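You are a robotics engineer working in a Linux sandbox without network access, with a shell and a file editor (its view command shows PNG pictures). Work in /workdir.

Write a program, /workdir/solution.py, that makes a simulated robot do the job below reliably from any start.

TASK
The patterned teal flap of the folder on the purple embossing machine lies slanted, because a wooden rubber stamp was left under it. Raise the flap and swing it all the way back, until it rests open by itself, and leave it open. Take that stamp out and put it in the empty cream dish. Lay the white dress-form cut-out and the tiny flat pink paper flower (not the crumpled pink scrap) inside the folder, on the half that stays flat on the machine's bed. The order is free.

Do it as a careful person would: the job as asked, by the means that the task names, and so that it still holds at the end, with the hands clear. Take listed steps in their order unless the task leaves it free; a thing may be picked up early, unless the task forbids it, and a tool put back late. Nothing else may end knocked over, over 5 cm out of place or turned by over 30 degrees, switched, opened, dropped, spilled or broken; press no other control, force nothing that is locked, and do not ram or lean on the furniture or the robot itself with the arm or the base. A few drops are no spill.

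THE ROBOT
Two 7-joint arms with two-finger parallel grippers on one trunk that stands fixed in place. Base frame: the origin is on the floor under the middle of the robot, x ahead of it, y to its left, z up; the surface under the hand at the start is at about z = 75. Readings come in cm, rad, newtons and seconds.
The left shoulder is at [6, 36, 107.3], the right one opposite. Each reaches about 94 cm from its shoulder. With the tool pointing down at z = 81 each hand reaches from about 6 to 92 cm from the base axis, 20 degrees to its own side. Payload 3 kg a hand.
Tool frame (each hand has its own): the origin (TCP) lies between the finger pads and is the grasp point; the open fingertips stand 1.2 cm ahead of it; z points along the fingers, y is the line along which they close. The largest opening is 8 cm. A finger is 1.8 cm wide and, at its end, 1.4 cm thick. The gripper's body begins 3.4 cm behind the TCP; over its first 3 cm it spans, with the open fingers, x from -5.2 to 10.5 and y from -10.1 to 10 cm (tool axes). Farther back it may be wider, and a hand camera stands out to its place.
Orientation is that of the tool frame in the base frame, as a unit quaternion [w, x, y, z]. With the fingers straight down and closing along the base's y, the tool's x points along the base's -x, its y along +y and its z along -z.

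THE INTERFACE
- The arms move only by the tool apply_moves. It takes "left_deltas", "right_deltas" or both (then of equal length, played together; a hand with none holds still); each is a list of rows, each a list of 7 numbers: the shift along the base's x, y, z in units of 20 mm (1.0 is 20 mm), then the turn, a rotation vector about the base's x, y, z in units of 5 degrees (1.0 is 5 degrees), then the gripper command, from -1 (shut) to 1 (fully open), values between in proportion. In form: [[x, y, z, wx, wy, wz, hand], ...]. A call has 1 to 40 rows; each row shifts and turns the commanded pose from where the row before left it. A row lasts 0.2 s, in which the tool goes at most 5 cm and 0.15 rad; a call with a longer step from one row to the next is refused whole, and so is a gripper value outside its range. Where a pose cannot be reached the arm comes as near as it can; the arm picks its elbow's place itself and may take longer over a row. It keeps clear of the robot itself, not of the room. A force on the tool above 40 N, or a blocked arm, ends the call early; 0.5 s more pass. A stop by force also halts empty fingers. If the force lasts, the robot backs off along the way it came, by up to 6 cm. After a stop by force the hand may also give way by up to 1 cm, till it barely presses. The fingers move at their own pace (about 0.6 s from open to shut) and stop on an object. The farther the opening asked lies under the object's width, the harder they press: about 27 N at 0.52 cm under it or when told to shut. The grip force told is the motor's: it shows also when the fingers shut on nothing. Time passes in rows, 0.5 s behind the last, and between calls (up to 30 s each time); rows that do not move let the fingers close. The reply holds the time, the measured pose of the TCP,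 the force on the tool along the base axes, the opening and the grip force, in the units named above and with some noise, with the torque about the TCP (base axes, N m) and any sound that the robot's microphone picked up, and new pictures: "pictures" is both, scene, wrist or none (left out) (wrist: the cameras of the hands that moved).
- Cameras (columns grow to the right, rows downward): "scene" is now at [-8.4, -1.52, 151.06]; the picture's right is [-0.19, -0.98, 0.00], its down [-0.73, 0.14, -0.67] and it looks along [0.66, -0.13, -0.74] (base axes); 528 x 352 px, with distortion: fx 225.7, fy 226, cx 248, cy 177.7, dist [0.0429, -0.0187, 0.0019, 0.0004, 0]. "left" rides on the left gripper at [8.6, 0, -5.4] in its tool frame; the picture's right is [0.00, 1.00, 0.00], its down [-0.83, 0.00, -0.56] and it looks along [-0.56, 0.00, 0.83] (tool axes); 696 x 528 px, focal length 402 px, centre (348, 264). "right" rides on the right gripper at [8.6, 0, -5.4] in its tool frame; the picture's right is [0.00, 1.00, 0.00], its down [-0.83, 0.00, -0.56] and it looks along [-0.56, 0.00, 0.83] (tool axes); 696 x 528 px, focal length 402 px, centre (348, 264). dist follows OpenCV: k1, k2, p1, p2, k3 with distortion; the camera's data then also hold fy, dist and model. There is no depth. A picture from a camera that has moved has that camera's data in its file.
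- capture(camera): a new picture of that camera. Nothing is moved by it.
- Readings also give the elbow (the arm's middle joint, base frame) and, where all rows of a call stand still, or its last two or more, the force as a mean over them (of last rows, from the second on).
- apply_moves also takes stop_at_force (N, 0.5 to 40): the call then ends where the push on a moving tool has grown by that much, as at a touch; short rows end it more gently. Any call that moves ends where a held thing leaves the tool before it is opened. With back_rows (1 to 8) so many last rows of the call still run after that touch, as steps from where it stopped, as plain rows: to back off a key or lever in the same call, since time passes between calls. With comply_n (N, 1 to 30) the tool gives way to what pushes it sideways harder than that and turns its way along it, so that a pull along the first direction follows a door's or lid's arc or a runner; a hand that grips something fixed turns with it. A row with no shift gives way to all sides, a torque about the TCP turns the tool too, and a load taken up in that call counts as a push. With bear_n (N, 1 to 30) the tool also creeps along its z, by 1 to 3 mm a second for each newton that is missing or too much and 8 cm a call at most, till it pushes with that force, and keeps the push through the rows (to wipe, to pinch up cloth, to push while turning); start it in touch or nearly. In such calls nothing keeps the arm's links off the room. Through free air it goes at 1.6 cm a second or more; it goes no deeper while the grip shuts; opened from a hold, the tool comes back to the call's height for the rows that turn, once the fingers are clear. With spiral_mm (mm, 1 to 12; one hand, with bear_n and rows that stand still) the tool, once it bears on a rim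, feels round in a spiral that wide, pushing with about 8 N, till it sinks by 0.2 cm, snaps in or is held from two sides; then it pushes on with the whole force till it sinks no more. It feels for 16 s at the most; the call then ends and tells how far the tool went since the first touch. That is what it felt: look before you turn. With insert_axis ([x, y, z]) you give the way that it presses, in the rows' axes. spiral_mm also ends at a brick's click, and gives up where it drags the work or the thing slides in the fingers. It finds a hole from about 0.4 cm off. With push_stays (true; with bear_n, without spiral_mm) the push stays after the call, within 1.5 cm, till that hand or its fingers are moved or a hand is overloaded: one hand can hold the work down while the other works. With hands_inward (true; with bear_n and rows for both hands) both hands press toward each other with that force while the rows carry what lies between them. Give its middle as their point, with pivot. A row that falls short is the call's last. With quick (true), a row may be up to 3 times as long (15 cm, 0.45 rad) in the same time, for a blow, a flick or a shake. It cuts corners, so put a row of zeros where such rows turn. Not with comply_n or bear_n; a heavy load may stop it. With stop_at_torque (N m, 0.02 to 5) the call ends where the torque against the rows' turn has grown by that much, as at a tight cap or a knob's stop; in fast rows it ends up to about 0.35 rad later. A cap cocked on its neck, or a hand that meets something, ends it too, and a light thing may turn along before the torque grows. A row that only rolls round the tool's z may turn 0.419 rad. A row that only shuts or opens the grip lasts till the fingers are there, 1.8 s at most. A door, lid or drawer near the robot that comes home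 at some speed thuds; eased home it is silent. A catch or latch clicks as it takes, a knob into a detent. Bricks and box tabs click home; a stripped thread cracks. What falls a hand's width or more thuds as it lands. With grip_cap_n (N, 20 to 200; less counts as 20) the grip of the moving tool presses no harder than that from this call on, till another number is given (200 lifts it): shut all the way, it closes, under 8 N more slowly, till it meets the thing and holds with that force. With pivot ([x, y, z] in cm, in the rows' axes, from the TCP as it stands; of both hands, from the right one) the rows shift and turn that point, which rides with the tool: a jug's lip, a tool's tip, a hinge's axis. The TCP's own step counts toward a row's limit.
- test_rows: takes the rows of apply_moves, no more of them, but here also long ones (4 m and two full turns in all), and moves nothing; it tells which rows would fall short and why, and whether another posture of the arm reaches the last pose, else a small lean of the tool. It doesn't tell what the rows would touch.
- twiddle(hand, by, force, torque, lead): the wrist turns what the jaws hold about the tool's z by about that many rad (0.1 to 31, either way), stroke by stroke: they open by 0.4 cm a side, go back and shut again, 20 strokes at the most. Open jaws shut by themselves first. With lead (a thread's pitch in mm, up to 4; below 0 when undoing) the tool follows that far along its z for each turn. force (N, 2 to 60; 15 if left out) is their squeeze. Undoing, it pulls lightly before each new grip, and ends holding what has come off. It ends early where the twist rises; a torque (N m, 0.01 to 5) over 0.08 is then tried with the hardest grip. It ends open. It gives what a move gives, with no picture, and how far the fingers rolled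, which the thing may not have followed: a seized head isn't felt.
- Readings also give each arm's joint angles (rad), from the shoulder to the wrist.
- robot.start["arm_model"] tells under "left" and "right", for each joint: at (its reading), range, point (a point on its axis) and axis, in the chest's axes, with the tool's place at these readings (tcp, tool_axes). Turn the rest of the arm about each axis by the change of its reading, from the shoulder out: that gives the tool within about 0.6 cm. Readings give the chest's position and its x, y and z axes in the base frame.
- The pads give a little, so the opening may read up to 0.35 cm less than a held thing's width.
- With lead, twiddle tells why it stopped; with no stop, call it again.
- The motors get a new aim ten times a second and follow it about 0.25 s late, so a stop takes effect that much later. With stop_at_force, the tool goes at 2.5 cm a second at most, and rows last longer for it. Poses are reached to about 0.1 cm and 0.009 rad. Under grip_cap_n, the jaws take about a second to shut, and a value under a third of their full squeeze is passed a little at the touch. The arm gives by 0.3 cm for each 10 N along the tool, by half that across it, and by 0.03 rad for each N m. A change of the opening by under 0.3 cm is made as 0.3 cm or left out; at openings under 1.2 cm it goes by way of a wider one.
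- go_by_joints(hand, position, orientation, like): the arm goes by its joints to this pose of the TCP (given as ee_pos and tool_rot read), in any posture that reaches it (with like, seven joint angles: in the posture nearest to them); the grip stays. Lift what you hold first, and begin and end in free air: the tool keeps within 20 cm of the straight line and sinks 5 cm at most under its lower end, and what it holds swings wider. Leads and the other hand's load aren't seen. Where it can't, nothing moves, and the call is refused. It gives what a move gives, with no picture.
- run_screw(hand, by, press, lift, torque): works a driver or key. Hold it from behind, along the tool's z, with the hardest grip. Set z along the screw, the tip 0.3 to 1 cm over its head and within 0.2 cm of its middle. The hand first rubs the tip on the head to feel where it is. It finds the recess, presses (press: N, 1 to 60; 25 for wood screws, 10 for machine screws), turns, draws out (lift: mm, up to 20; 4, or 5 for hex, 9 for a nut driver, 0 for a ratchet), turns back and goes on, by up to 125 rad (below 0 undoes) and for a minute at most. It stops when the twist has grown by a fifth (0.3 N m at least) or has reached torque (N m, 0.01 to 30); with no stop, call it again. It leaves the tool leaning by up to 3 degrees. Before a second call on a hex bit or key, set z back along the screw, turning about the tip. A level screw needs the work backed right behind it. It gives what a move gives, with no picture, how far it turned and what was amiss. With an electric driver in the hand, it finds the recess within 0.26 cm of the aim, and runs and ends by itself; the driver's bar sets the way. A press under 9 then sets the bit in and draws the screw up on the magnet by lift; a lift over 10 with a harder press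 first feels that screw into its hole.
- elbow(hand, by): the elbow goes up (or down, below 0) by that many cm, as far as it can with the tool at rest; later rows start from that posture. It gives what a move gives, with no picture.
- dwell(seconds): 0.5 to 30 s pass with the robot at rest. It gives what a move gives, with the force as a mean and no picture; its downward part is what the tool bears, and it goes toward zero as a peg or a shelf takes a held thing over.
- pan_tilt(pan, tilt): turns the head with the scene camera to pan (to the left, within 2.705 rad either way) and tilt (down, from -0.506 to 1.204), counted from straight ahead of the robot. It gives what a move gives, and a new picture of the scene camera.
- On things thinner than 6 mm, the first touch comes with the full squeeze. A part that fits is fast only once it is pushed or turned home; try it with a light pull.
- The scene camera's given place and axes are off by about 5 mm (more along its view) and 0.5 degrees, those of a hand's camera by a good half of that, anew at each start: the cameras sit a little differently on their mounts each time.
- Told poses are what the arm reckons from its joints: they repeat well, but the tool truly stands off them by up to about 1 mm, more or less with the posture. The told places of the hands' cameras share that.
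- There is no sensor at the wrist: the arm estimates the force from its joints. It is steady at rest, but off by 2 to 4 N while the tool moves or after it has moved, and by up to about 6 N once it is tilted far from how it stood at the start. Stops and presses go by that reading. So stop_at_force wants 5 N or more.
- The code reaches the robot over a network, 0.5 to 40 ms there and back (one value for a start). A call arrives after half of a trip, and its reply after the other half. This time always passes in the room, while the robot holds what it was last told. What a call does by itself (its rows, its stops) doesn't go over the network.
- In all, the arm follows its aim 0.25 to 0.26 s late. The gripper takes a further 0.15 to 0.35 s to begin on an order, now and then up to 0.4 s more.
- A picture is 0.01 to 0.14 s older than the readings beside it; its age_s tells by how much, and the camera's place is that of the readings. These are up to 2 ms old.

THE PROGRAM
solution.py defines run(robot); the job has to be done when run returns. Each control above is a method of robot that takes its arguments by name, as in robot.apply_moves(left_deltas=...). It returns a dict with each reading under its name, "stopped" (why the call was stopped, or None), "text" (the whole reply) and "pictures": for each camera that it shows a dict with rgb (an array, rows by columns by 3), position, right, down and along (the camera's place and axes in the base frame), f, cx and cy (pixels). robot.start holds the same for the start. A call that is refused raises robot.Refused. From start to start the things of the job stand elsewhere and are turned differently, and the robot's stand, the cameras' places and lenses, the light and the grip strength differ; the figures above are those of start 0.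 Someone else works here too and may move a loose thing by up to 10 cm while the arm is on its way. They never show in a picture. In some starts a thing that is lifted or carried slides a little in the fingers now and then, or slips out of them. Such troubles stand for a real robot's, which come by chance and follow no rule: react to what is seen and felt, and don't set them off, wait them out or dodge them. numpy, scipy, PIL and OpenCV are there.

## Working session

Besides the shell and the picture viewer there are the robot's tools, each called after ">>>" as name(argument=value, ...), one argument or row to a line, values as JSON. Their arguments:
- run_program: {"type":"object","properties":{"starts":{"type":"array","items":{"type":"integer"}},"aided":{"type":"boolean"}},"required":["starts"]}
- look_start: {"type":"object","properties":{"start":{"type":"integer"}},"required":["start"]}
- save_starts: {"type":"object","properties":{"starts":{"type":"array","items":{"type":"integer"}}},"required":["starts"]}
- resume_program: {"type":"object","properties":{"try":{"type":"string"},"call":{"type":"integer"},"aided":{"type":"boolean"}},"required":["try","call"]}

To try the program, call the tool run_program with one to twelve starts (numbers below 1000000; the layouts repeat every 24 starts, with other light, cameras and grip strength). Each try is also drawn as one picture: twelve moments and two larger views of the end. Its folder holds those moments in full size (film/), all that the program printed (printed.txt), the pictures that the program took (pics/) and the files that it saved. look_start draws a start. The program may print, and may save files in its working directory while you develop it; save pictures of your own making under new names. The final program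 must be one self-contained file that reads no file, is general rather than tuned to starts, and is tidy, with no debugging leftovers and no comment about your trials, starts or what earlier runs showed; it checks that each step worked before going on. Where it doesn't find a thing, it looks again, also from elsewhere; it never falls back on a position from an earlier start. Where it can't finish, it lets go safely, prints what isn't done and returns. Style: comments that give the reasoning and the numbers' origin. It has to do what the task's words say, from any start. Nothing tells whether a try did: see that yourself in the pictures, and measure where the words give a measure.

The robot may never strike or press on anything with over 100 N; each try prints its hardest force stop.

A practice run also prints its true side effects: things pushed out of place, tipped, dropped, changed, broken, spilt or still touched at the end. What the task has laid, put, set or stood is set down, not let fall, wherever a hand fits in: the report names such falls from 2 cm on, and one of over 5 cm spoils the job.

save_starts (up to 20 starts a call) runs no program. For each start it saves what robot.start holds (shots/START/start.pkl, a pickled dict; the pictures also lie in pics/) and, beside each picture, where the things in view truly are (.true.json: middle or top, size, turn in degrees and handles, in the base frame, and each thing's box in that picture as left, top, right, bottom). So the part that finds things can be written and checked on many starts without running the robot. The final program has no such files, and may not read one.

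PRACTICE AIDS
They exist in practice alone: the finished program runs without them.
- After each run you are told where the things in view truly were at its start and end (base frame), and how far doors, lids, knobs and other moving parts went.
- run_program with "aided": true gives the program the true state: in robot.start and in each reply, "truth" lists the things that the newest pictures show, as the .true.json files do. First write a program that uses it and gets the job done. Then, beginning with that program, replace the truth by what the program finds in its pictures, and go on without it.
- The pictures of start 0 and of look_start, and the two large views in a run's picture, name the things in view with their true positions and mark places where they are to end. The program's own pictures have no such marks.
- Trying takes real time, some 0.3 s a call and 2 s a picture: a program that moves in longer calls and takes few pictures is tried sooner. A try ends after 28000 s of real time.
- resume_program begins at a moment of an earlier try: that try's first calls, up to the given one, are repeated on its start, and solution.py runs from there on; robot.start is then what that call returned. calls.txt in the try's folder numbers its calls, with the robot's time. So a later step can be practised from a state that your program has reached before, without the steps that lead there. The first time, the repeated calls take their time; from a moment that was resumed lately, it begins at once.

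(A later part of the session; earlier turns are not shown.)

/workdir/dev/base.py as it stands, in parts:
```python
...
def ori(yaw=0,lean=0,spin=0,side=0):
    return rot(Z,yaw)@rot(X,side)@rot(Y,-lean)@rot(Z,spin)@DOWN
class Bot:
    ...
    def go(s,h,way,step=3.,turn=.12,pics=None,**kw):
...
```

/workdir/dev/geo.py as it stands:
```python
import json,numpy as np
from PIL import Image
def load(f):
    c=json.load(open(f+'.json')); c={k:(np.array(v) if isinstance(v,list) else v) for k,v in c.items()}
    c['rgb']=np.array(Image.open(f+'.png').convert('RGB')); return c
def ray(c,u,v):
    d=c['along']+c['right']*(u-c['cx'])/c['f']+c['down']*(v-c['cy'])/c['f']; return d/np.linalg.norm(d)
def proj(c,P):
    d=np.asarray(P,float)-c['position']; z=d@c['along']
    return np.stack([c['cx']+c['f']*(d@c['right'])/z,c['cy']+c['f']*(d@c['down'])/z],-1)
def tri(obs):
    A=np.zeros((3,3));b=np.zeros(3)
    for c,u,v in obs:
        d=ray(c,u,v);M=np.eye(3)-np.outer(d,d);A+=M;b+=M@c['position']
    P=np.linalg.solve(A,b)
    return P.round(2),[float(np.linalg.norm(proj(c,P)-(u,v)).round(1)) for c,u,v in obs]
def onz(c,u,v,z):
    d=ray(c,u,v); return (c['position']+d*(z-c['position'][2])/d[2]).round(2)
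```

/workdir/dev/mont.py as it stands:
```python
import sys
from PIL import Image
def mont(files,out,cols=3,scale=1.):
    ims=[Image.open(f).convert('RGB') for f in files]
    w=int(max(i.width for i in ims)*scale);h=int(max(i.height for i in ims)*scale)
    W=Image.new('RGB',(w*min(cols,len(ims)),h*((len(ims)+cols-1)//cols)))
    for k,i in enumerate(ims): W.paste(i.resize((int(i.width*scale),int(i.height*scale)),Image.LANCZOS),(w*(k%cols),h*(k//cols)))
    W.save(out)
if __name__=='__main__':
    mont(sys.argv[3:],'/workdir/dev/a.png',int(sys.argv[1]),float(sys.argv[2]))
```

>>> run_program(
  starts=[0],
  aided=true,
)

```text
start 0: the program ran to its end; ended at 39 s after 15 calls; force stops 0; side effects: none; picture: runs/004_start0/film.png
truly, at the start (base frame, cm): embossing folder lid middle [81.1, -7.2, 81.4], turned to 20.5 degrees (shut 0.0, open 150.0); rubber stamp middle [80.9, -10.5, 80.2], turned -90.0 degrees; dish top [71.0, 9.7, 75.7], turned -19.0 degrees; chipboard dress form middle [56.8, -10.0, 75.2], turned -90.0 degrees; embossing folder top [80.9, -7.5, 78.9], turned -90.0 degrees; paper flower middle [56.0, -2.0, 75.3], turned -90.0 degrees; punch lever middle [66.8, -27.5, 80.6], turned to -0.0 degrees (shut 0.0, open 20.0); bead tub middle [58.0, 9.0, 77.8], turned -90.0 degrees; circle punch middle [63.5, -29.5, 77.5], turned -90.0 degrees; card strip middle [60.5, -18.5, 75.0], turned -86.0 degrees; bead dish middle [71.0, 9.7, 76.6], turned -19.0 degrees; card kit pack middle [66.2, -42.9, 75.6], turned -110.0 degrees; paper pad middle [61.4, -45.4, 75.2], turned -110.0 degrees
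truly, at the end (base frame, cm): embossing folder lid middle [81.1, 0.7, 85.5], turned to 103.8 degrees (shut 0.0, open 150.0); rubber stamp middle [80.9, -10.5, 80.2], turned -90.0 degrees; dish top [71.0, 9.7, 75.7], turned -19.0 degrees; chipboard dress form middle [56.8, -10.0, 75.2], turned -90.0 degrees; embossing folder top [80.9, -7.5, 78.9], turned -90.0 degrees; paper flower middle [56.0, -2.0, 75.3], turned -90.0 degrees; embosser bed middle [81.1, -7.5, 78.5], slid to 0.0 (shut 0.0, open 22.8); card strip middle [60.5, -18.5, 75.0], turned -86.0 degrees; punch lever middle [66.8, -27.5, 80.6], turned to -0.0 degrees (shut 0.0, open 20.0); punch ram middle [66.5, -27.5, 78.6], slid to -0.0 (shut 0.0, open 1.6); bead tub middle [58.0, 9.0, 77.8], turned -90.0 degrees; bead dish middle [71.0, 9.7, 76.6], turned -19.0 degrees; circle punch middle [63.5, -29.5, 77.5], turned -90.0 degrees; crumpled paper scrap middle [80.4, -23.8, 76.0]; embosser crank middle [93.5, -20.2, 87.7], turned to 0.0 degrees (shut 0.0, open 360.0); embosser roller middle [93.5, -7.5, 80.9], turned to 0.0 degrees (shut 0.0, open 360.0)
truly, parts that move: embossing folder lid turns from 0 (shut) to 150 (open) degrees: 20.5 at the start, 20.5 to 103.8 on the way, 103.8 at the end; punch lever turns from 0 (shut) to 20 (open) degrees: -0 at the start, -0 to -0 on the way, -0 at the end; embosser bed slides from 0 (shut) to 228 (open) mm: -0 at the start, -0 to -0 on the way, 0 at the end; embosser crank turns from 0 (shut) to 360 (open) degrees: -0 at the start, -0 to -0 on the way, 0 at the end; punch ram slides from 0 (shut) to 16 (open) mm: -0 at the start, -0 to -0 on the way, -0 at the end; embosser roller turns from 0 (shut) to 360 (open) degrees: -0 at the start, -0 to -0 on the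 way, 0 at the end
right t 2.2 at [ 54.97  -5.03 105.03] err [-0.03 -0.03  0.03] rot err 0.1 F [-0.3, -1.9, 1.2] w 8.0 None q [0.257, 0.12, 0.318, 1.979, -0.045, 1.051, 0.595]
left t 5.7 at [ 54.95  21.99 100.05] err [-0.05 -0.01  0.05] rot err 0.3 F [2.8, 0.0, -0.6] w 8.0 None q [0.396, 0.054, -0.4, 2.328, 1.155, 1.169, -2.295]
right t 9.1 at [ 54.99  -5.02 105.01] err [-0.01 -0.02  0.01] rot err 0.3 F [-0.1, -0.9, 0.9] w 8.0 None q [0.182, 0.126, 0.398, 1.976, -0.058, 1.054, -0.97]
left t 9.8 at [ 54.95  22.01 100.03] err [-0.05  0.01  0.03] rot err 0.5 F [1.3, -0.8, 1.0] w 8.0 None q [0.398, 0.054, -0.4, 2.327, 1.141, 1.168, -2.29]
right t 14.4 at [ 55.    -5.06 105.02] err [ 0.   -0.06  0.02] rot err 0.3 F [-2.6, -3.3, 0.7] w 8.0 None q [0.305, 0.119, 0.267, 1.979, -0.04, 1.051, 1.377]
left t 15.1 at [55.08 21.97 99.94] err [ 0.08 -0.03 -0.06] rot err 0.2 F [1.7, -0.3, -0.2] w 8.0 None q [0.396, 0.058, -0.4, 2.327, 1.157, 1.169, -2.293]
left t 18.7 at [ 49.93  32.09 105.06] err [-0.07  0.09  0.06] rot err 0.3 F [2.4, 2.0, -4.2] w 8.0 None q [0.014, -0.298, 0.072, 2.45, 0.026, 0.986, 0.07]
right t 21.8 at [ 77.13 -16.87  84.92] err [ 0.03 -0.05 -0.03] rot err 0.2 F [-3.0, 0.5, -1.2] w 4.0 None q [-0.276, 0.876, 0.545, 1.613, 0.674, 0.583, -0.426]
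right t 23.4 at [ 77.1  -12.56  83.34] err [ 0.    0.05 -0.04] rot err 0.3 F [-4.1, -1.4, 0.9] w 4.0 None q [-0.202, 0.929, 0.546, 1.571, 0.67, 0.525, -0.396]
   LID 20.5 33]
right t 27.7 at [77.04 -5.24 90.79] err [-0.06 -0.06  0.04] rot err 0.3 F [-2.8, 0.4, -1.3] w 4.0 None q [0.251, 0.759, 0.159, 1.47, 0.255, 0.644, 0.194]
   LID 61.4 33]
right t 29.5 at [77.12 -7.98 89.2 ] err [ 0.02  0.09 -0.04] rot err 0.1 F [0.0, 0.7, -1.2] w 4.0 None q [0.0, 0.791, 0.394, 1.555, 0.51, 0.552, -0.108]
   LID 46.7 33]
right t 33.7 at [77.13  1.12 91.31] err [ 0.03 -0.15 -0.  ] rot err 0.3 F [0.1, 0.5, -0.8] w 4.0 None q [0.602, 1.025, -0.138, 0.911, -0.133, 1.15, 0.565]
   LID 91.7 33]
right t 35.1 at [76.99  3.4  90.72] err [-0.11  0.02 -0.03] rot err 0.3 F [-1.4, -0.5, 1.3] w 4.0 None q [0.616, 1.122, -0.134, 0.747, -0.126, 1.223, 0.59]
   LID 101.6 33]
right t 36.7 at [76.95  4.53 94.1 ] err [-0.15 -0.38 -0.87] rot err 0.3 F [-1.3, 0.0, 1.4] w 4.0 None q [0.609, 1.248, -0.134, 0.431, -0.113, 1.408, 0.565]
   LID 103.8 33]
right t 39.2 at [ 64.99  -7.98 100.06] err [-0.01  0.02  0.06] rot err 0.3 F [-1.3, -1.3, 0.1] w 8.0 None q [0.579, 0.384, -0.155, 1.737, 0.07, 1.025, 0.401]
   LID 103.8 33]
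```

```bash
cd /workdir; ls runs/004_start0/pics/*.png; python3 dev/mont.py 3 1 $(ls runs/004_start0/pics/*_left.png | grep -v 000_) $(ls runs/004_start0/pics/*_right.png | grep -v 000_ | sed -n '2p;3p;8p')
```

```text
runs/004_start0/pics/000_left.png
runs/004_start0/pics/000_right.png
runs/004_start0/pics/000_scene.png
runs/004_start0/pics/002_left.png
runs/004_start0/pics/005_left.png
runs/004_start0/pics/008_left.png
runs/004_start0/pics/010_right.png
runs/004_start0/pics/012_right.png
runs/004_start0/pics/012_scene.png
runs/004_start0/pics/013_right.png
runs/004_start0/pics/013_scene.png
runs/004_start0/pics/014_right.png
runs/004_start0/pics/014_scene.png
runs/004_start0/pics/015_right.png
runs/004_start0/pics/015_scene.png
runs/004_start0/pics/016_right.png
runs/004_start0/pics/016_scene.png
runs/004_start0/pics/017_right.png
runs/004_start0/pics/017_scene.png
runs/004_start0/pics/018_right.png
runs/004_start0/pics/018_scene.png
```

View /workdir/dev/a.png

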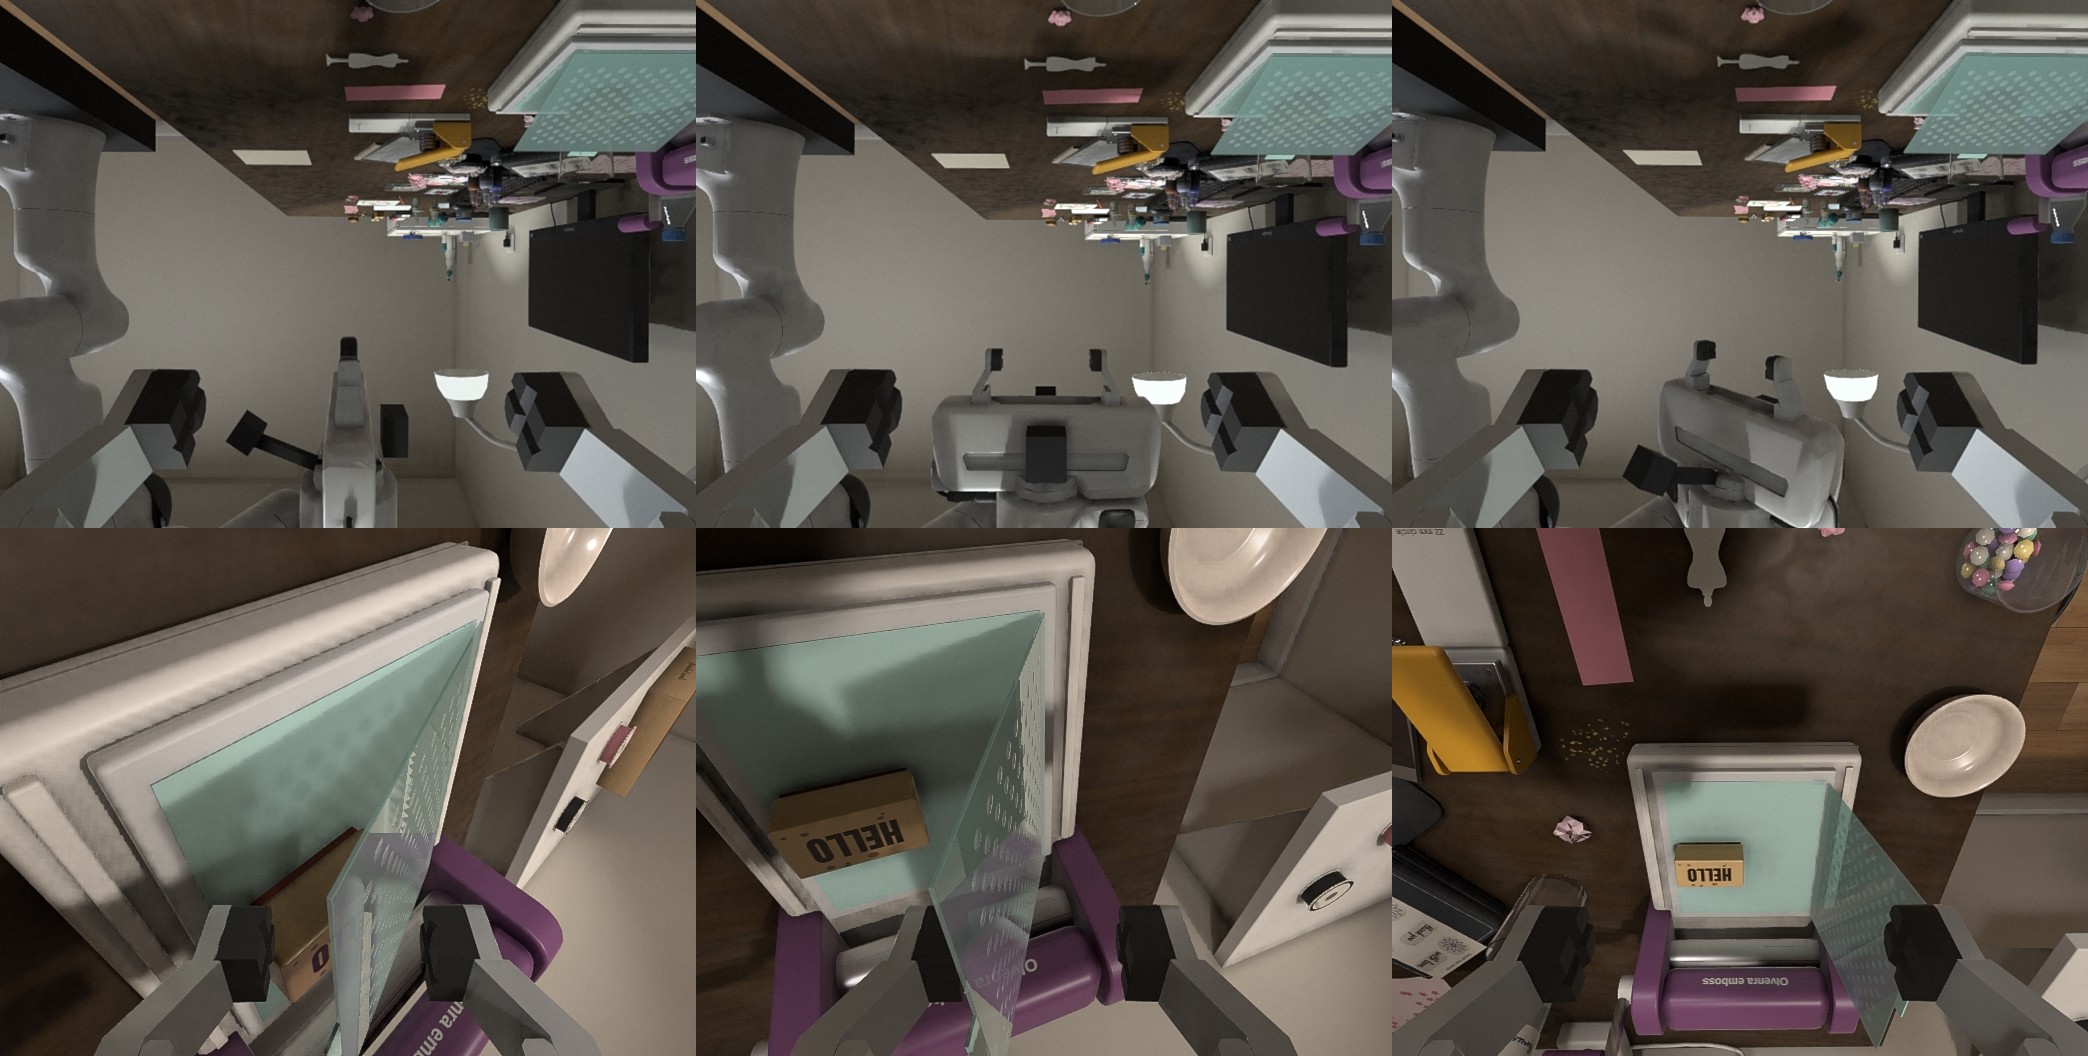

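```bash
cd /workdir/dev; python3 - <<'E'
from geo import *
import cv2
from base import *
D='/workdir/runs/004_start0/pics/'
cs=[load(D+f'00{i}_left') for i in (2,5,8)]
P=[(np.array([55,-5.02,105.02]),ori(yaw=y)) for y in (0,90,-45)]
c=cs[0]; print(c['position'],c['along'])
def ony(c,u,v,y):
    d=ray(c,u,v); return c['position']+d*(y-c['position'][1])/d[1]
def tool(k,u,v,y): return (P[k][1].T@(ony(cs[k],u,v,y)-P[k][0])).round(1)
for n,u,v,y in [('cam',245,411,-3.5),('cam',266,424,-3.5),('cam',248,454,-3.5),('cam',227,441,-3.5),('brk',320,461,-5),('box',381,404,-3.5),('box',407,404,-3.5),('box',407,455,-3.5),('body',333,392,4),('body',367,392,4),('body',323,465,4.5),('body',376,465,4.5),('flange',301,480,-5),('flange',396,480,-5),('tip',340,337,0),('tip',357,337,0)]:
    print(n,tool(0,u,v,y))
for n,u,v,y in [('body',236,430,-5),('body',465,420,-5),('body',250,397,-3.3),('body',450,397,-3.3),('fing',278,392,-4.1),('fing',289,368,-4.1),('fing',289,349,-4.1),('fing',307,349,-4.1),('fing',296,392,-4.1),('box',330,426,0.2),('box',370,426,0.2),('cam',339,386,-12),('cam',360,386,-12)]:
    print(n,tool(1,u,v,y))
s=load('/workdir/runs/003_start0/pics/010_scene')
print('lamp',tri([(cs[0],462,385),(s,351,35)]))
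E
cd ..; cat dev/base.py > solution.py; cat >> solution.py <<'E'
def T(r,n):
    for t in r.get('truth',[]):
        if t['name']==n: return t
def run(robot):
    b=Bot(robot)
    H=np.array(T(b.last,'embossing folder lid')['pivot'])
    def lid(w): 
        t=T(b.last,'embossing folder lid'); print('   LID',w,t and t['now'], [l for l in b.last['text'].split('\n') if 'sound' in l or 'hear' in l])
    def arc(th,rad=12.,x=-5.): 
        t=np.radians(th); return H+np.array([x,-rad*np.cos(t),rad*np.sin(t)])
    def O(th): return ori(side=min(40,max(90-th,10)),lean=12 if th<50 else 22)
    g=0.
    b.go('right',[(arc(20.5,17)+[-6,0,12],O(20),g),(arc(20.5,17),O(20),g)])
    b.go('right',[(arc(20.5,12.5),O(20),g)]+[(arc(th,12.5),O(th),g) for th in range(25,86,5)]+[(arc(80,12.5),O(80),g)],step=1)
    b.last=robot.capture(camera='scene');lid(85)
    for a in (92,110,114,118,122,126):
        b.go('right',[(arc(a,12.5),O(a),g),(arc(a-2,12.5),O(a),g)],step=1); robot.dwell(seconds=3)
        b.last=robot.capture(camera='right');lid(a)
    print(b.last.keys())
E
```

```text
[54.95 31.23 95.8 ] [ 0.0018 -1.      0.0064]
cam [ 8.9  1.5 -3.7]
cam [ 7.1  1.5 -4.8]
cam [ 8.7  1.5 -7.4]
cam [10.5  1.5 -6.3]
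brk [ 2.6  0.  -8.8]
box [-2.8  1.5 -3.1]
box [-5.1  1.5 -3.1]
box [-5.1  1.5 -7.6]
body [1.  9.  0.4]
body [-1.3  9.   0.4]
body [ 1.7  9.5 -4.3]
body [-1.8  9.5 -4.4]
flange [  4.3   0.  -10.5]
flange [ -4.3   0.  -10.6]
tip [0.6 5.  3.3]
tip [-0.7  5.   3.3]
body [-0.  10.3 -5.7]
body [ -0.  -10.3  -4.8]
body [-1.7  8.6 -2.2]
body [-1.7 -8.6 -2.1]
fing [-0.9  6.4 -2. ]
fing [-0.9  5.4  0.1]
fing [-0.9  5.4  1.8]
fing [-0.9  3.8  1.8]
fing [-0.9  4.8 -2. ]
box [-5.2  1.6 -3.2]
box [-5.2 -1.5 -3.2]
cam [ 7.   1.2 -3.8]
cam [ 7.  -1.1 -3.8]
lamp (array([ 80.74, -58.74, 123.77]), [1.1, 0.6])
```

>>> run_program(
  starts=[13,22],
  aided=true,
)

```text
start 13: the program crashed; ended at 10 s after 3 calls; force stops 0; side effects: none; picture: runs/005_start13/film.png
truly, at the start (base frame, cm): embossing folder lid middle [76.1, -7.2, 81.4], turned to 20.5 degrees (shut 0.0, open 150.0); rubber stamp middle [75.9, -10.5, 80.2], turned -90.0 degrees; dish top [65.2, 10.0, 75.7], turned -82.0 degrees; chipboard dress form middle [51.8, -10.0, 75.2], turned -90.0 degrees; embossing folder top [75.9, -7.5, 78.9], turned -90.0 degrees; paper flower middle [51.0, -2.0, 75.3], turned -90.0 degrees; punch lever middle [61.8, -27.5, 80.6], turned to -0.0 degrees (shut 0.0, open 20.0); circle punch middle [58.5, -29.5, 77.5], turned -90.0 degrees; bead tub middle [53.0, 9.0, 77.8], turned -90.0 degrees; card strip middle [55.5, -18.5, 75.0], turned -86.0 degrees; card kit pack middle [61.2, -42.9, 75.6], turned -110.0 degrees; paper pad middle [56.4, -45.4, 75.2], turned -110.0 degrees; bead dish middle [65.2, 10.0, 76.6], turned -82.0 degrees; cream rosette middle [68.6, -42.7, 76.7]; blush rosette middle [72.2, -46.0, 78.6]; crumpled paper scrap middle [75.4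, -23.8, 76.0]
truly, at the end (base frame, cm): embossing folder lid middle [76.1, -2.5, 85.5], turned to 76.1 degrees (shut 0.0, open 150.0); rubber stamp middle [75.9, -10.5, 80.2], turned -90.0 degrees; dish top [65.2, 10.0, 75.7], turned -82.0 degrees; chipboard dress form middle [51.8, -10.0, 75.2], turned -90.0 degrees; embossing folder top [75.9, -7.5, 78.9], turned -90.0 degrees; paper flower middle [51.0, -2.0, 75.3], turned -90.0 degrees; embosser bed middle [76.1, -7.5, 78.5], slid to 0.0 (shut 0.0, open 22.8); bead dish middle [65.2, 10.0, 76.6], turned -82.0 degrees; embosser roller middle [88.5, -7.5, 80.9], turned to 0.0 degrees (shut 0.0, open 360.0); embossing machine middle [87.5, -7.5, 81.3], turned -90.0 degrees; embosser crank middle [88.5, -20.2, 87.7], turned to 0.0 degrees (shut 0.0, open 360.0); bead tub middle [53.0, 9.0, 77.8], turned -90.0 degrees; crumpled paper scrap middle [75.4, -23.8, 76.0]; card strip middle [55.5, -18.5, 75.0], turned -86.0 degrees; punch lever middle [61.8, -27.5, 80.6], turned to -0.0 degrees (shut 0.0, open 20.0); circle punch middle [58.5, -29.5, 77.5], turned -90.0 degrees
truly, parts that move: embossing folder lid turns from 0 (shut) to 150 (open) degrees: 20.5 at the start, 20.5 to 76.1 on the way, 76.1 at the end; punch lever turns from 0 (shut) to 20 (open) degrees: -0 at the start, -0 to -0 on the way, -0 at the end; embosser bed slides from 0 (shut) to 228 (open) mm: -0 at the start, -0 to -0 on the way, 0 at the end; embosser crank turns from 0 (shut) to 360 (open) degrees: -0 at the start, -0 to -0 on the way, 0 at the end; embosser roller turns from 0 (shut) to 360 (open) degrees: -0 at the start, -0 to -0 on the way, 0 at the end
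right t 3.2 at [ 71.11 -16.84  84.99] err [ 0.01 -0.02  0.04] rot err 0.2 F [0.4, -1.0, 1.6] w 4.01 None q [0.093, 0.628, 0.134, 1.85, 1.147, 0.6, -0.702]
right t 10.1 at [71.03 -3.1  91.32] err [-0.07 -0.03  0.01] rot err 0.4 F [0.4, 2.3, 0.1] w 4.01 None q [0.852, 0.63, -0.398, 1.792, 0.476, 0.368, 0.195]
   LID 85 76.1 []
Traceback (most recent call last):
  File "solution.py", line 52, in run
    b.go('right',[(arc(a,12.5),O(a),g),(arc(a-2,12.5),O(a),g)],step=1); robot.dwell(seconds=3)
    ~~~~^^^^^^^^^^^^^^^^^^^^^^^^^^^^^^^^^^^^^^^^^^^^^^^^^^^^^^^^^^^^^^
  File "solution.py", line 26, in go
    rows=s.rows(h,way,step,turn)
  File "solution.py", line 16, in rows
    p,R=s.pose(h); rows=[]
        ~~~~~~^^^
  File "solution.py", line 13, in pose
    q=s.last[h+'_tool_rot']
      ~~~~~~^^^^^^^^^^^^^^^
KeyError: 'right_tool_rot'

start 22: the program crashed; ended at 10 s after 3 calls; force stops 0; side effects: none; picture: runs/005_start22/film.png
truly, at the start (base frame, cm): embossing folder lid middle [76.1, -7.2, 81.4], turned to 20.5 degrees (shut 0.0, open 150.0); rubber stamp middle [75.9, -10.5, 80.2], turned -90.0 degrees; dish top [59.8, -1.9, 75.7], turned -9.0 degrees; chipboard dress form middle [51.8, -10.0, 75.2], turned -90.0 degrees; embossing folder top [75.9, -7.5, 78.9], turned -90.0 degrees; paper flower middle [51.0, -2.0, 75.3], turned -90.0 degrees; punch lever middle [61.8, -27.5, 80.6], turned to -0.0 degrees (shut 0.0, open 20.0); circle punch middle [58.5, -29.5, 77.5], turned -90.0 degrees; cream rosette middle [68.6, -42.7, 76.7]; card kit pack middle [61.2, -42.9, 75.6], turned -110.0 degrees; blush rosette middle [72.2, -46.0, 78.6]; paper pad middle [56.4, -45.4, 75.2], turned -110.0 degrees; card strip middle [55.5, -18.5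, 75.0], turned -86.0 degrees; crumpled paper scrap middle [75.4, -23.8, 76.0]; powder jar lid middle [72.8, -47.0, 77.6], turned -90.0 degrees; pearl paint cap middle [78.2, -50.8, 83.2], turned 10.0 degrees
truly, at the end (base frame, cm): embossing folder lid middle [76.1, -2.6, 85.5], turned to 75.4 degrees (shut 0.0, open 150.0); rubber stamp middle [75.9, -10.5, 80.2], turned -90.0 degrees; dish top [59.8, -1.9, 75.7], turned -9.0 degrees; chipboard dress form middle [51.8, -10.0, 75.2], turned -90.0 degrees; embossing folder top [75.9, -7.5, 78.9], turned -90.0 degrees; paper flower middle [51.0, -2.0, 75.3], turned -90.0 degrees; embosser bed middle [76.1, -7.5, 78.5], slid to 0.0 (shut 0.0, open 22.8); bead dish middle [59.8, -1.9, 76.6], turned -9.0 degrees; embosser roller middle [88.5, -7.5, 80.9], turned to 0.0 degrees (shut 0.0, open 360.0); embossing machine middle [87.5, -7.5, 81.3], turned -90.0 degrees; embosser crank middle [88.5, -20.2, 87.7], turned to 0.0 degrees (shut 0.0, open 360.0); bead tub middle [53.0, 9.0, 77.8], turned -90.0 degrees; crumpled paper scrap middle [75.4, -23.8, 76.0]; card strip middle [55.5, -18.5, 75.0], turned -86.0 degrees; punch lever middle [61.8, -27.5, 80.6], turned to -0.0 degrees (shut 0.0, open 20.0); circle punch middle [58.5, -29.5, 77.5], turned -90.0 degrees
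truly, parts that move: embossing folder lid turns from 0 (shut) to 150 (open) degrees: 20.5 at the start, 20.5 to 75.4 on the way, 75.4 at the end; punch lever turns from 0 (shut) to 20 (open) degrees: -0 at the start, -0 to -0 on the way, -0 at the end; embosser bed slides from 0 (shut) to 228 (open) mm: -0 at the start, -0 to -0 on the way, 0 at the end; embosser crank turns from 0 (shut) to 360 (open) degrees: -0 at the start, -0 to -0 on the way, 0 at the end; embosser roller turns from 0 (shut) to 360 (open) degrees: -0 at the start, -0 to -0 on the way, 0 at the end
right t 2.9 at [ 71.15 -16.78  84.98] err [0.05 0.04 0.03] rot err 0.3 F [-0.9, -1.0, -0.7] w 4.0 None q [0.035, 0.635, 0.201, 1.852, 1.1, 0.571, -0.679]
right t 9.8 at [71.06 -3.16 91.24] err [-0.04 -0.09 -0.07] rot err 0.5 F [-1.1, 0.7, -1.1] w 4.0 None q [0.827, 0.625, -0.372, 1.798, 0.445, 0.356, 0.22]
   LID 85 75.4 []
Traceback (most recent call last):
  File "solution.py", line 52, in run
    b.go('right',[(arc(a,12.5),O(a),g),(arc(a-2,12.5),O(a),g)],step=1); robot.dwell(seconds=3)
    ~~~~^^^^^^^^^^^^^^^^^^^^^^^^^^^^^^^^^^^^^^^^^^^^^^^^^^^^^^^^^^^^^^
  File "solution.py", line 26, in go
    rows=s.rows(h,way,step,turn)
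  File "solution.py", line 16, in rows
    p,R=s.pose(h); rows=[]
        ~~~~~~^^^
  File "solution.py", line 13, in pose
    q=s.last[h+'_tool_rot']
      ~~~~~~^^^^^^^^^^^^^^^
KeyError: 'right_tool_rot'
```

```bash
cd /workdir; sed -i 's/b.last=robot.capture(camera=\(.[a-z]*.\))/b.last={**b.last,**robot.capture(camera=\1)}/; s/for a in (92,110,114,118,122,126)/for a in (112,116,119,122,125,128)/' solution.py; sed -i 's/print(b.last.keys())/print(robot.test_rows(right_deltas=[[1,0,0,0,0,0,0],[5,0,0,0,0,0,0]]))/' solution.py
```

```text
(no output)
```

>>> run_program(
  starts=[13,46],
  aided=true,
)

```text
start 13: the program ran to its end; ended at 40 s after 22 calls; force stops 0; side effects: none; picture: runs/006_start13/film.png
truly, at the start (base frame, cm): embossing folder lid middle [76.1, -7.2, 81.4], turned to 20.5 degrees (shut 0.0, open 150.0); rubber stamp middle [75.9, -10.5, 80.2], turned -90.0 degrees; dish top [65.2, 10.0, 75.7], turned -82.0 degrees; chipboard dress form middle [51.8, -10.0, 75.2], turned -90.0 degrees; embossing folder top [75.9, -7.5, 78.9], turned -90.0 degrees; paper flower middle [51.0, -2.0, 75.3], turned -90.0 degrees; punch lever middle [61.8, -27.5, 80.6], turned to -0.0 degrees (shut 0.0, open 20.0); circle punch middle [58.5, -29.5, 77.5], turned -90.0 degrees; bead tub middle [53.0, 9.0, 77.8], turned -90.0 degrees; card strip middle [55.5, -18.5, 75.0], turned -86.0 degrees; card kit pack middle [61.2, -42.9, 75.6], turned -110.0 degrees; paper pad middle [56.4, -45.4, 75.2], turned -110.0 degrees; bead dish middle [65.2, 10.0, 76.6], turned -82.0 degrees; cream rosette middle [68.6, -42.7, 76.7]; blush rosette middle [72.2, -46.0, 78.6]; crumpled paper scrap middle [75.4, -23.8, 76.0]
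truly, at the end (base frame, cm): embossing folder lid middle [76.1, 4.9, 82.4], turned to 150.0 degrees (shut 0.0, open 150.0); rubber stamp middle [75.9, -10.5, 80.2], turned -90.0 degrees; dish top [65.2, 10.0, 75.7], turned -82.0 degrees; chipboard dress form middle [51.8, -10.0, 75.2], turned -90.0 degrees; embossing folder top [75.9, -7.5, 78.9], turned -90.0 degrees; paper flower middle [51.0, -2.0, 75.3], turned -90.0 degrees; bead dish middle [65.2, 10.0, 76.6], turned -82.0 degrees; embosser bed middle [76.1, -7.5, 78.5], slid to 0.0 (shut 0.0, open 22.8); bead tub middle [53.0, 9.0, 77.8], turned -90.0 degrees; embosser roller middle [88.5, -7.5, 80.9], turned to 0.0 degrees (shut 0.0, open 360.0); embossing machine middle [87.5, -7.5, 81.3], turned -90.0 degrees; embosser crank middle [88.5, -20.2, 87.7], turned to 0.0 degrees (shut 0.0, open 360.0); card strip middle [55.5, -18.5, 75.0], turned -86.0 degrees; crumpled paper scrap middle [75.4, -23.8, 76.0]; rinse glass middle [85.0, -28.0, 79.3], turned -90.0 degrees
truly, parts that move: embossing folder lid turns from 0 (shut) to 150 (open) degrees: 20.5 at the start, 20.5 to 150 on the way, 150 at the end; punch lever turns from 0 (shut) to 20 (open) degrees: -0 at the start, -0 to -0 on the way, -0 at the end; embosser bed slides from 0 (shut) to 228 (open) mm: -0 at the start, -0 to -0 on the way, 0 at the end; embosser crank turns from 0 (shut) to 360 (open) degrees: -0 at the start, -0 to -0 on the way, 0 at the end; embosser roller turns from 0 (shut) to 360 (open) degrees: -0 at the start, -0 to -0 on the way, 0 at the end
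443, 0.398]
   LID 128 150.0 []
{'stopped': None, 'text': 'every row is in reach', 'every row is in reach': '', 'truth': [{'name': 'embossing folder lid', 'centre': [76.1, 4.9, 82.4], 'handles': [[76.1, 10.9, 85.8]], 'moves': 'turns', 'axis': [-1.0, 0.0, 0.0], 'pivot': [76.1, -0.9, 79.0], 'now': 150.0, 'shut_open': [0.0, 150.0]}, {'name': 'rubber stamp', 'centre': [75.9, -10.5, 80.2], 'size': [5.8, 3.2, 2.6], 'yaw': -90.0, 'tilt': 0, 'foot_top_z': [78.9, 81.5]}, {'name': 'dish', 'top': [65.2, 10.0, 75.7], 'size': [4.7, 4.7], 'yaw': -82.0}, {'name': 'chipboard dress form', 'centre': [51.8, -10.0, 75.2], 'size': [2.9, 8.4, 0.3], 'yaw': -90.0, 'tilt': 0, 'foot_top_z': [75.0, 75.3]}, {'name': 'embossing folder', 'top': [75.9, -7.5, 78.9], 'size': [12.0, 14.8], 'yaw': -90.0}, {'name': 'paper flower', 'centre': [51.0, -2.0, 75.3], 'size': [2.0, 1.9, 0.5], 'yaw': -90.0, 'tilt': 0, 'foot_top_z': [75.0, 75.5]}, {'name': 'bead dish', 'centre': [65.2, 10.0, 76.6], 'size': [9.0, 8.8, 3.1], 'yaw': -82.0, 'tilt': 0, 'foot_top_z': [75.0, 78.1]}, {'name': 'embosser bed', 'centre': [76.1, -7.5, 78.5], 'moves': 'slides', 'axis': [1.0, 0.0, 0.0], 'now': 0.0, 'shut_open': [0.0, 22.8]}, {'name': 'bead tub', 'centre': [53.0, 9.0, 77.8], 'size': [5.2, 5.1, 5.5], 'yaw': -90.0, 'tilt': 0, 'foot_top_z': [75.0, 80.5]}, {'name': 'embosser roller', 'centre': [88.5, -7.5, 80.9], 'moves': 'turns', 'axis': [0.0, -1.0, 0.0], 'pivot': [88.5, -7.5, 80.9], 'now': 0.0, 'shut_open': [0.0, 360.0]}, {'name': 'embossing machine', 'centre': [87.5, -7.5, 81.3], 'size': [20.2, 42.0, 12.7], 'yaw': -90.0, 'tilt': 0, 'foot_top_z': [75.0, 87.7]}, {'name': 'embosser crank', 'centre': [88.5, -20.2, 87.7], 'handles': [[88.5, -22.1, 90.7]], 'moves': 'turns', 'axis': [0.0, 1.0, 0.0], 'pivot': [88.5, -17.8, 84.2], 'now': 0.0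, 'shut_open': [0.0, 360.0]}, {'name': 'card strip', 'centre': [55.5, -18.5, 75.0], 'size': [4.0, 12.0, 0.0], 'yaw': -86.0, 'tilt': 0, 'foot_top_z': [75.0, 75.0]}, {'name': 'crumpled paper scrap', 'centre': [75.4, -23.8, 76.0], 'corners': [[76.8, -23.6, 75.6], [75.3, -22.3, 76.2], [74.2, -24.0, 75.6], [75.6, -25.5, 75.7]], 'top_z': 77.2}, {'name': 'punch lever', 'centre': [61.8, -27.5, 80.6], 'handles': [[58.5, -27.5, 81.9]], 'moves': 'turns', 'axis': [0.0, -1.0, 0.0], 'pivot': [66.0, -27.5, 79.0], 'now': -0.0, 'shut_open': [0.0, 20.0]}, {'name': 'circle punch', 'centre': [58.5, -29.5, 77.5], 'size': [10.1, 17.0, 5.1], 'yaw': -90.0, 'tilt': 0, 'foot_top_z': [75.0, 80.1]}], 'pictures': {}}

start 46: the program ran to its end; ended at 39 s after 22 calls; force stops 0; side effects: none; picture: runs/006_start46/film.png
truly, at the start (base frame, cm): embossing folder lid middle [76.1, -7.2, 81.4], turned to 20.5 degrees (shut 0.0, open 150.0); rubber stamp middle [75.9, -10.5, 80.2], turned -90.0 degrees; dish top [59.8, -1.9, 75.7], turned -9.0 degrees; chipboard dress form middle [51.8, -10.0, 75.2], turned -90.0 degrees; embossing folder top [75.9, -7.5, 78.9], turned -90.0 degrees; paper flower middle [51.0, -2.0, 75.3], turned -90.0 degrees; bead tub middle [53.0, 9.0, 77.8], turned -90.0 degrees; punch lever middle [61.8, -27.5, 80.6], turned to -0.0 degrees (shut 0.0, open 20.0); embosser crank middle [88.5, -20.2, 87.7], turned to -0.0 degrees (shut 0.0, open 360.0); bead dish middle [59.8, -1.9, 76.6], turned -9.0 degrees; circle punch middle [58.5, -29.5, 77.5], turned -90.0 degrees; crumpled paper scrap middle [75.4, -23.8, 76.0]; embosser bed middle [76.1, -7.5, 78.5], slid to -0.0 (shut 0.0, open 22.8); card strip middle [55.5, -18.5, 75.0], turned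 -86.0 degrees; rinse glass middle [85.0, -28.0, 79.3], turned -90.0 degrees; cream rosette middle [68.6, -42.7, 76.7]
truly, at the end (base frame, cm): embossing folder lid middle [76.1, 4.9, 82.4], turned to 150.0 degrees (shut 0.0, open 150.0); rubber stamp middle [75.9, -10.5, 80.2], turned -90.0 degrees; dish top [59.8, -1.9, 75.7], turned -9.0 degrees; chipboard dress form middle [51.8, -10.0, 75.2], turned -90.0 degrees; embossing folder top [75.9, -7.5, 78.9], turned -90.0 degrees; paper flower middle [51.0, -2.0, 75.3], turned -90.0 degrees; embosser bed middle [76.1, -7.5, 78.5], slid to 0.0 (shut 0.0, open 22.8); bead dish middle [59.8, -1.9, 76.6], turned -9.0 degrees; bead tub middle [53.0, 9.0, 77.8], turned -90.0 degrees; embosser roller middle [88.5, -7.5, 80.9], turned to 0.0 degrees (shut 0.0, open 360.0); embossing machine middle [87.5, -7.5, 81.3], turned -90.0 degrees; embosser crank middle [88.5, -20.2, 87.7], turned to 0.0 degrees (shut 0.0, open 360.0); card strip middle [55.5, -18.5, 75.0], turned -86.0 degrees; circle punch middle [58.5, -29.5, 77.5], turned -90.0 degrees; rinse glass middle [85.0, -28.0, 79.3], turned -90.0 degrees
truly, parts that move: embossing folder lid turns from 0 (shut) to 150 (open) degrees: 20.5 at the start, 20.5 to 150 on the way, 150 at the end; punch lever turns from 0 (shut) to 20 (open) degrees: -0 at the start, -0 to -0 on the way, -0 at the end; embosser crank turns from 0 (shut) to 360 (open) degrees: -0 at the start, -0 to -0 on the way, 0 at the end; embosser bed slides from 0 (shut) to 228 (open) mm: -0 at the start, -0 to -0 on the way, 0 at the end; embosser roller turns from 0 (shut) to 360 (open) degrees: -0 at the start, -0 to -0 on the way, 0 at the end
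.2 F [0.7, 0.5, 2.5] w 4.01 None q [0.904, 0.785, -0.377, 1.573, 0.374, 0.433, 0.407]
   LID 125 133.2 []
right t 35.1 at [71.08  6.4  89.15] err [-0.02 -0.05  0.04] rot err 0.2 F [1.6, -0.3, 2.9] w 4.0 None q [0.906, 0.799, -0.377, 1.557, 0.37, 0.433, 0.417]
   LID 128 150.0 []
{'stopped': None, 'text': 'every row is in reach', 'every row is in reach': '', 'truth': [{'name': 'embossing folder lid', 'centre': [76.1, 4.9, 82.4], 'handles': [[76.1, 10.9, 85.8]], 'moves': 'turns', 'axis': [-1.0, 0.0, 0.0], 'pivot': [76.1, -0.9, 79.0], 'now': 150.0, 'shut_open': [0.0, 150.0]}, {'name': 'rubber stamp', 'centre': [75.9, -10.5, 80.2], 'size': [5.8, 3.2, 2.6], 'yaw': -90.0, 'tilt': 0, 'foot_top_z': [78.9, 81.5]}, {'name': 'dish', 'top': [59.8, -1.9, 75.7], 'size': [4.7, 4.7], 'yaw': -9.0}, {'name': 'chipboard dress form', 'centre': [51.8, -10.0, 75.2], 'size': [2.9, 8.4, 0.3], 'yaw': -90.0, 'tilt': 0, 'foot_top_z': [75.0, 75.3]}, {'name': 'embossing folder', 'top': [75.9, -7.5, 78.9], 'size': [12.0, 14.8], 'yaw': -90.0}, {'name': 'paper flower', 'centre': [51.0, -2.0, 75.3], 'size': [2.0, 1.9, 0.5], 'yaw': -90.0, 'tilt': 0, 'foot_top_z': [75.0, 75.5]}, {'name': 'embosser bed', 'centre': [76.1, -7.5, 78.5], 'moves': 'slides', 'axis': [1.0, 0.0, 0.0], 'now': 0.0, 'shut_open': [0.0, 22.8]}, {'name': 'bead dish', 'centre': [59.8, -1.9, 76.6], 'size': [9.0, 8.8, 3.1], 'yaw': -9.0, 'tilt': 0, 'foot_top_z': [75.0, 78.1]}, {'name': 'bead tub', 'centre': [53.0, 9.0, 77.8], 'size': [5.2, 5.1, 5.5], 'yaw': -90.0, 'tilt': 0, 'foot_top_z': [75.0, 80.5]}, {'name': 'embosser roller', 'centre': [88.5, -7.5, 80.9], 'moves': 'turns', 'axis': [0.0, -1.0, 0.0], 'pivot': [88.5, -7.5, 80.9], 'now': 0.0, 'shut_open': [0.0, 360.0]}, {'name': 'embossing machine', 'centre': [87.5, -7.5, 81.3], 'size': [20.2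, 42.0, 12.7], 'yaw': -90.0, 'tilt': 0, 'foot_top_z': [75.0, 87.7]}, {'name': 'embosser crank', 'centre': [88.5, -20.2, 87.7], 'handles': [[88.5, -22.1, 90.7]], 'moves': 'turns', 'axis': [0.0, 1.0, 0.0], 'pivot': [88.5, -17.8, 84.2], 'now': 0.0, 'shut_open': [0.0, 360.0]}, {'name': 'card strip', 'centre': [55.5, -18.5, 75.0], 'size': [4.0, 12.0, 0.0], 'yaw': -86.0, 'tilt': 0, 'foot_top_z': [75.0, 75.0]}, {'name': 'circle punch', 'centre': [58.5, -29.5, 77.5], 'size': [10.1, 17.0, 5.1], 'yaw': -90.0, 'tilt': 0, 'foot_top_z': [75.0, 80.1]}, {'name': 'rinse glass', 'centre': [85.0, -28.0, 79.3], 'size': [7.2, 7.0, 8.5], 'yaw': -90.0, 'tilt': 0, 'foot_top_z': [75.0, 83.5]}], 'pictures': {}}
```

```bash
cd /workdir; grep -h LID runs/006_start*/printed.txt | cut -c1-100
```

```text
   LID 85 76.2 []
   LID 112 119.0 []
   LID 116 123.2 []
   LID 119 126.8 []
   LID 122 130.1 []
   LID 125 150.0 []
   LID 128 150.0 []
   LID 85 75.6 []
   LID 112 118.6 []
   LID 116 122.8 []
   LID 119 126.3 []
   LID 122 130.5 []
   LID 125 133.2 []
   LID 128 150.0 []
```

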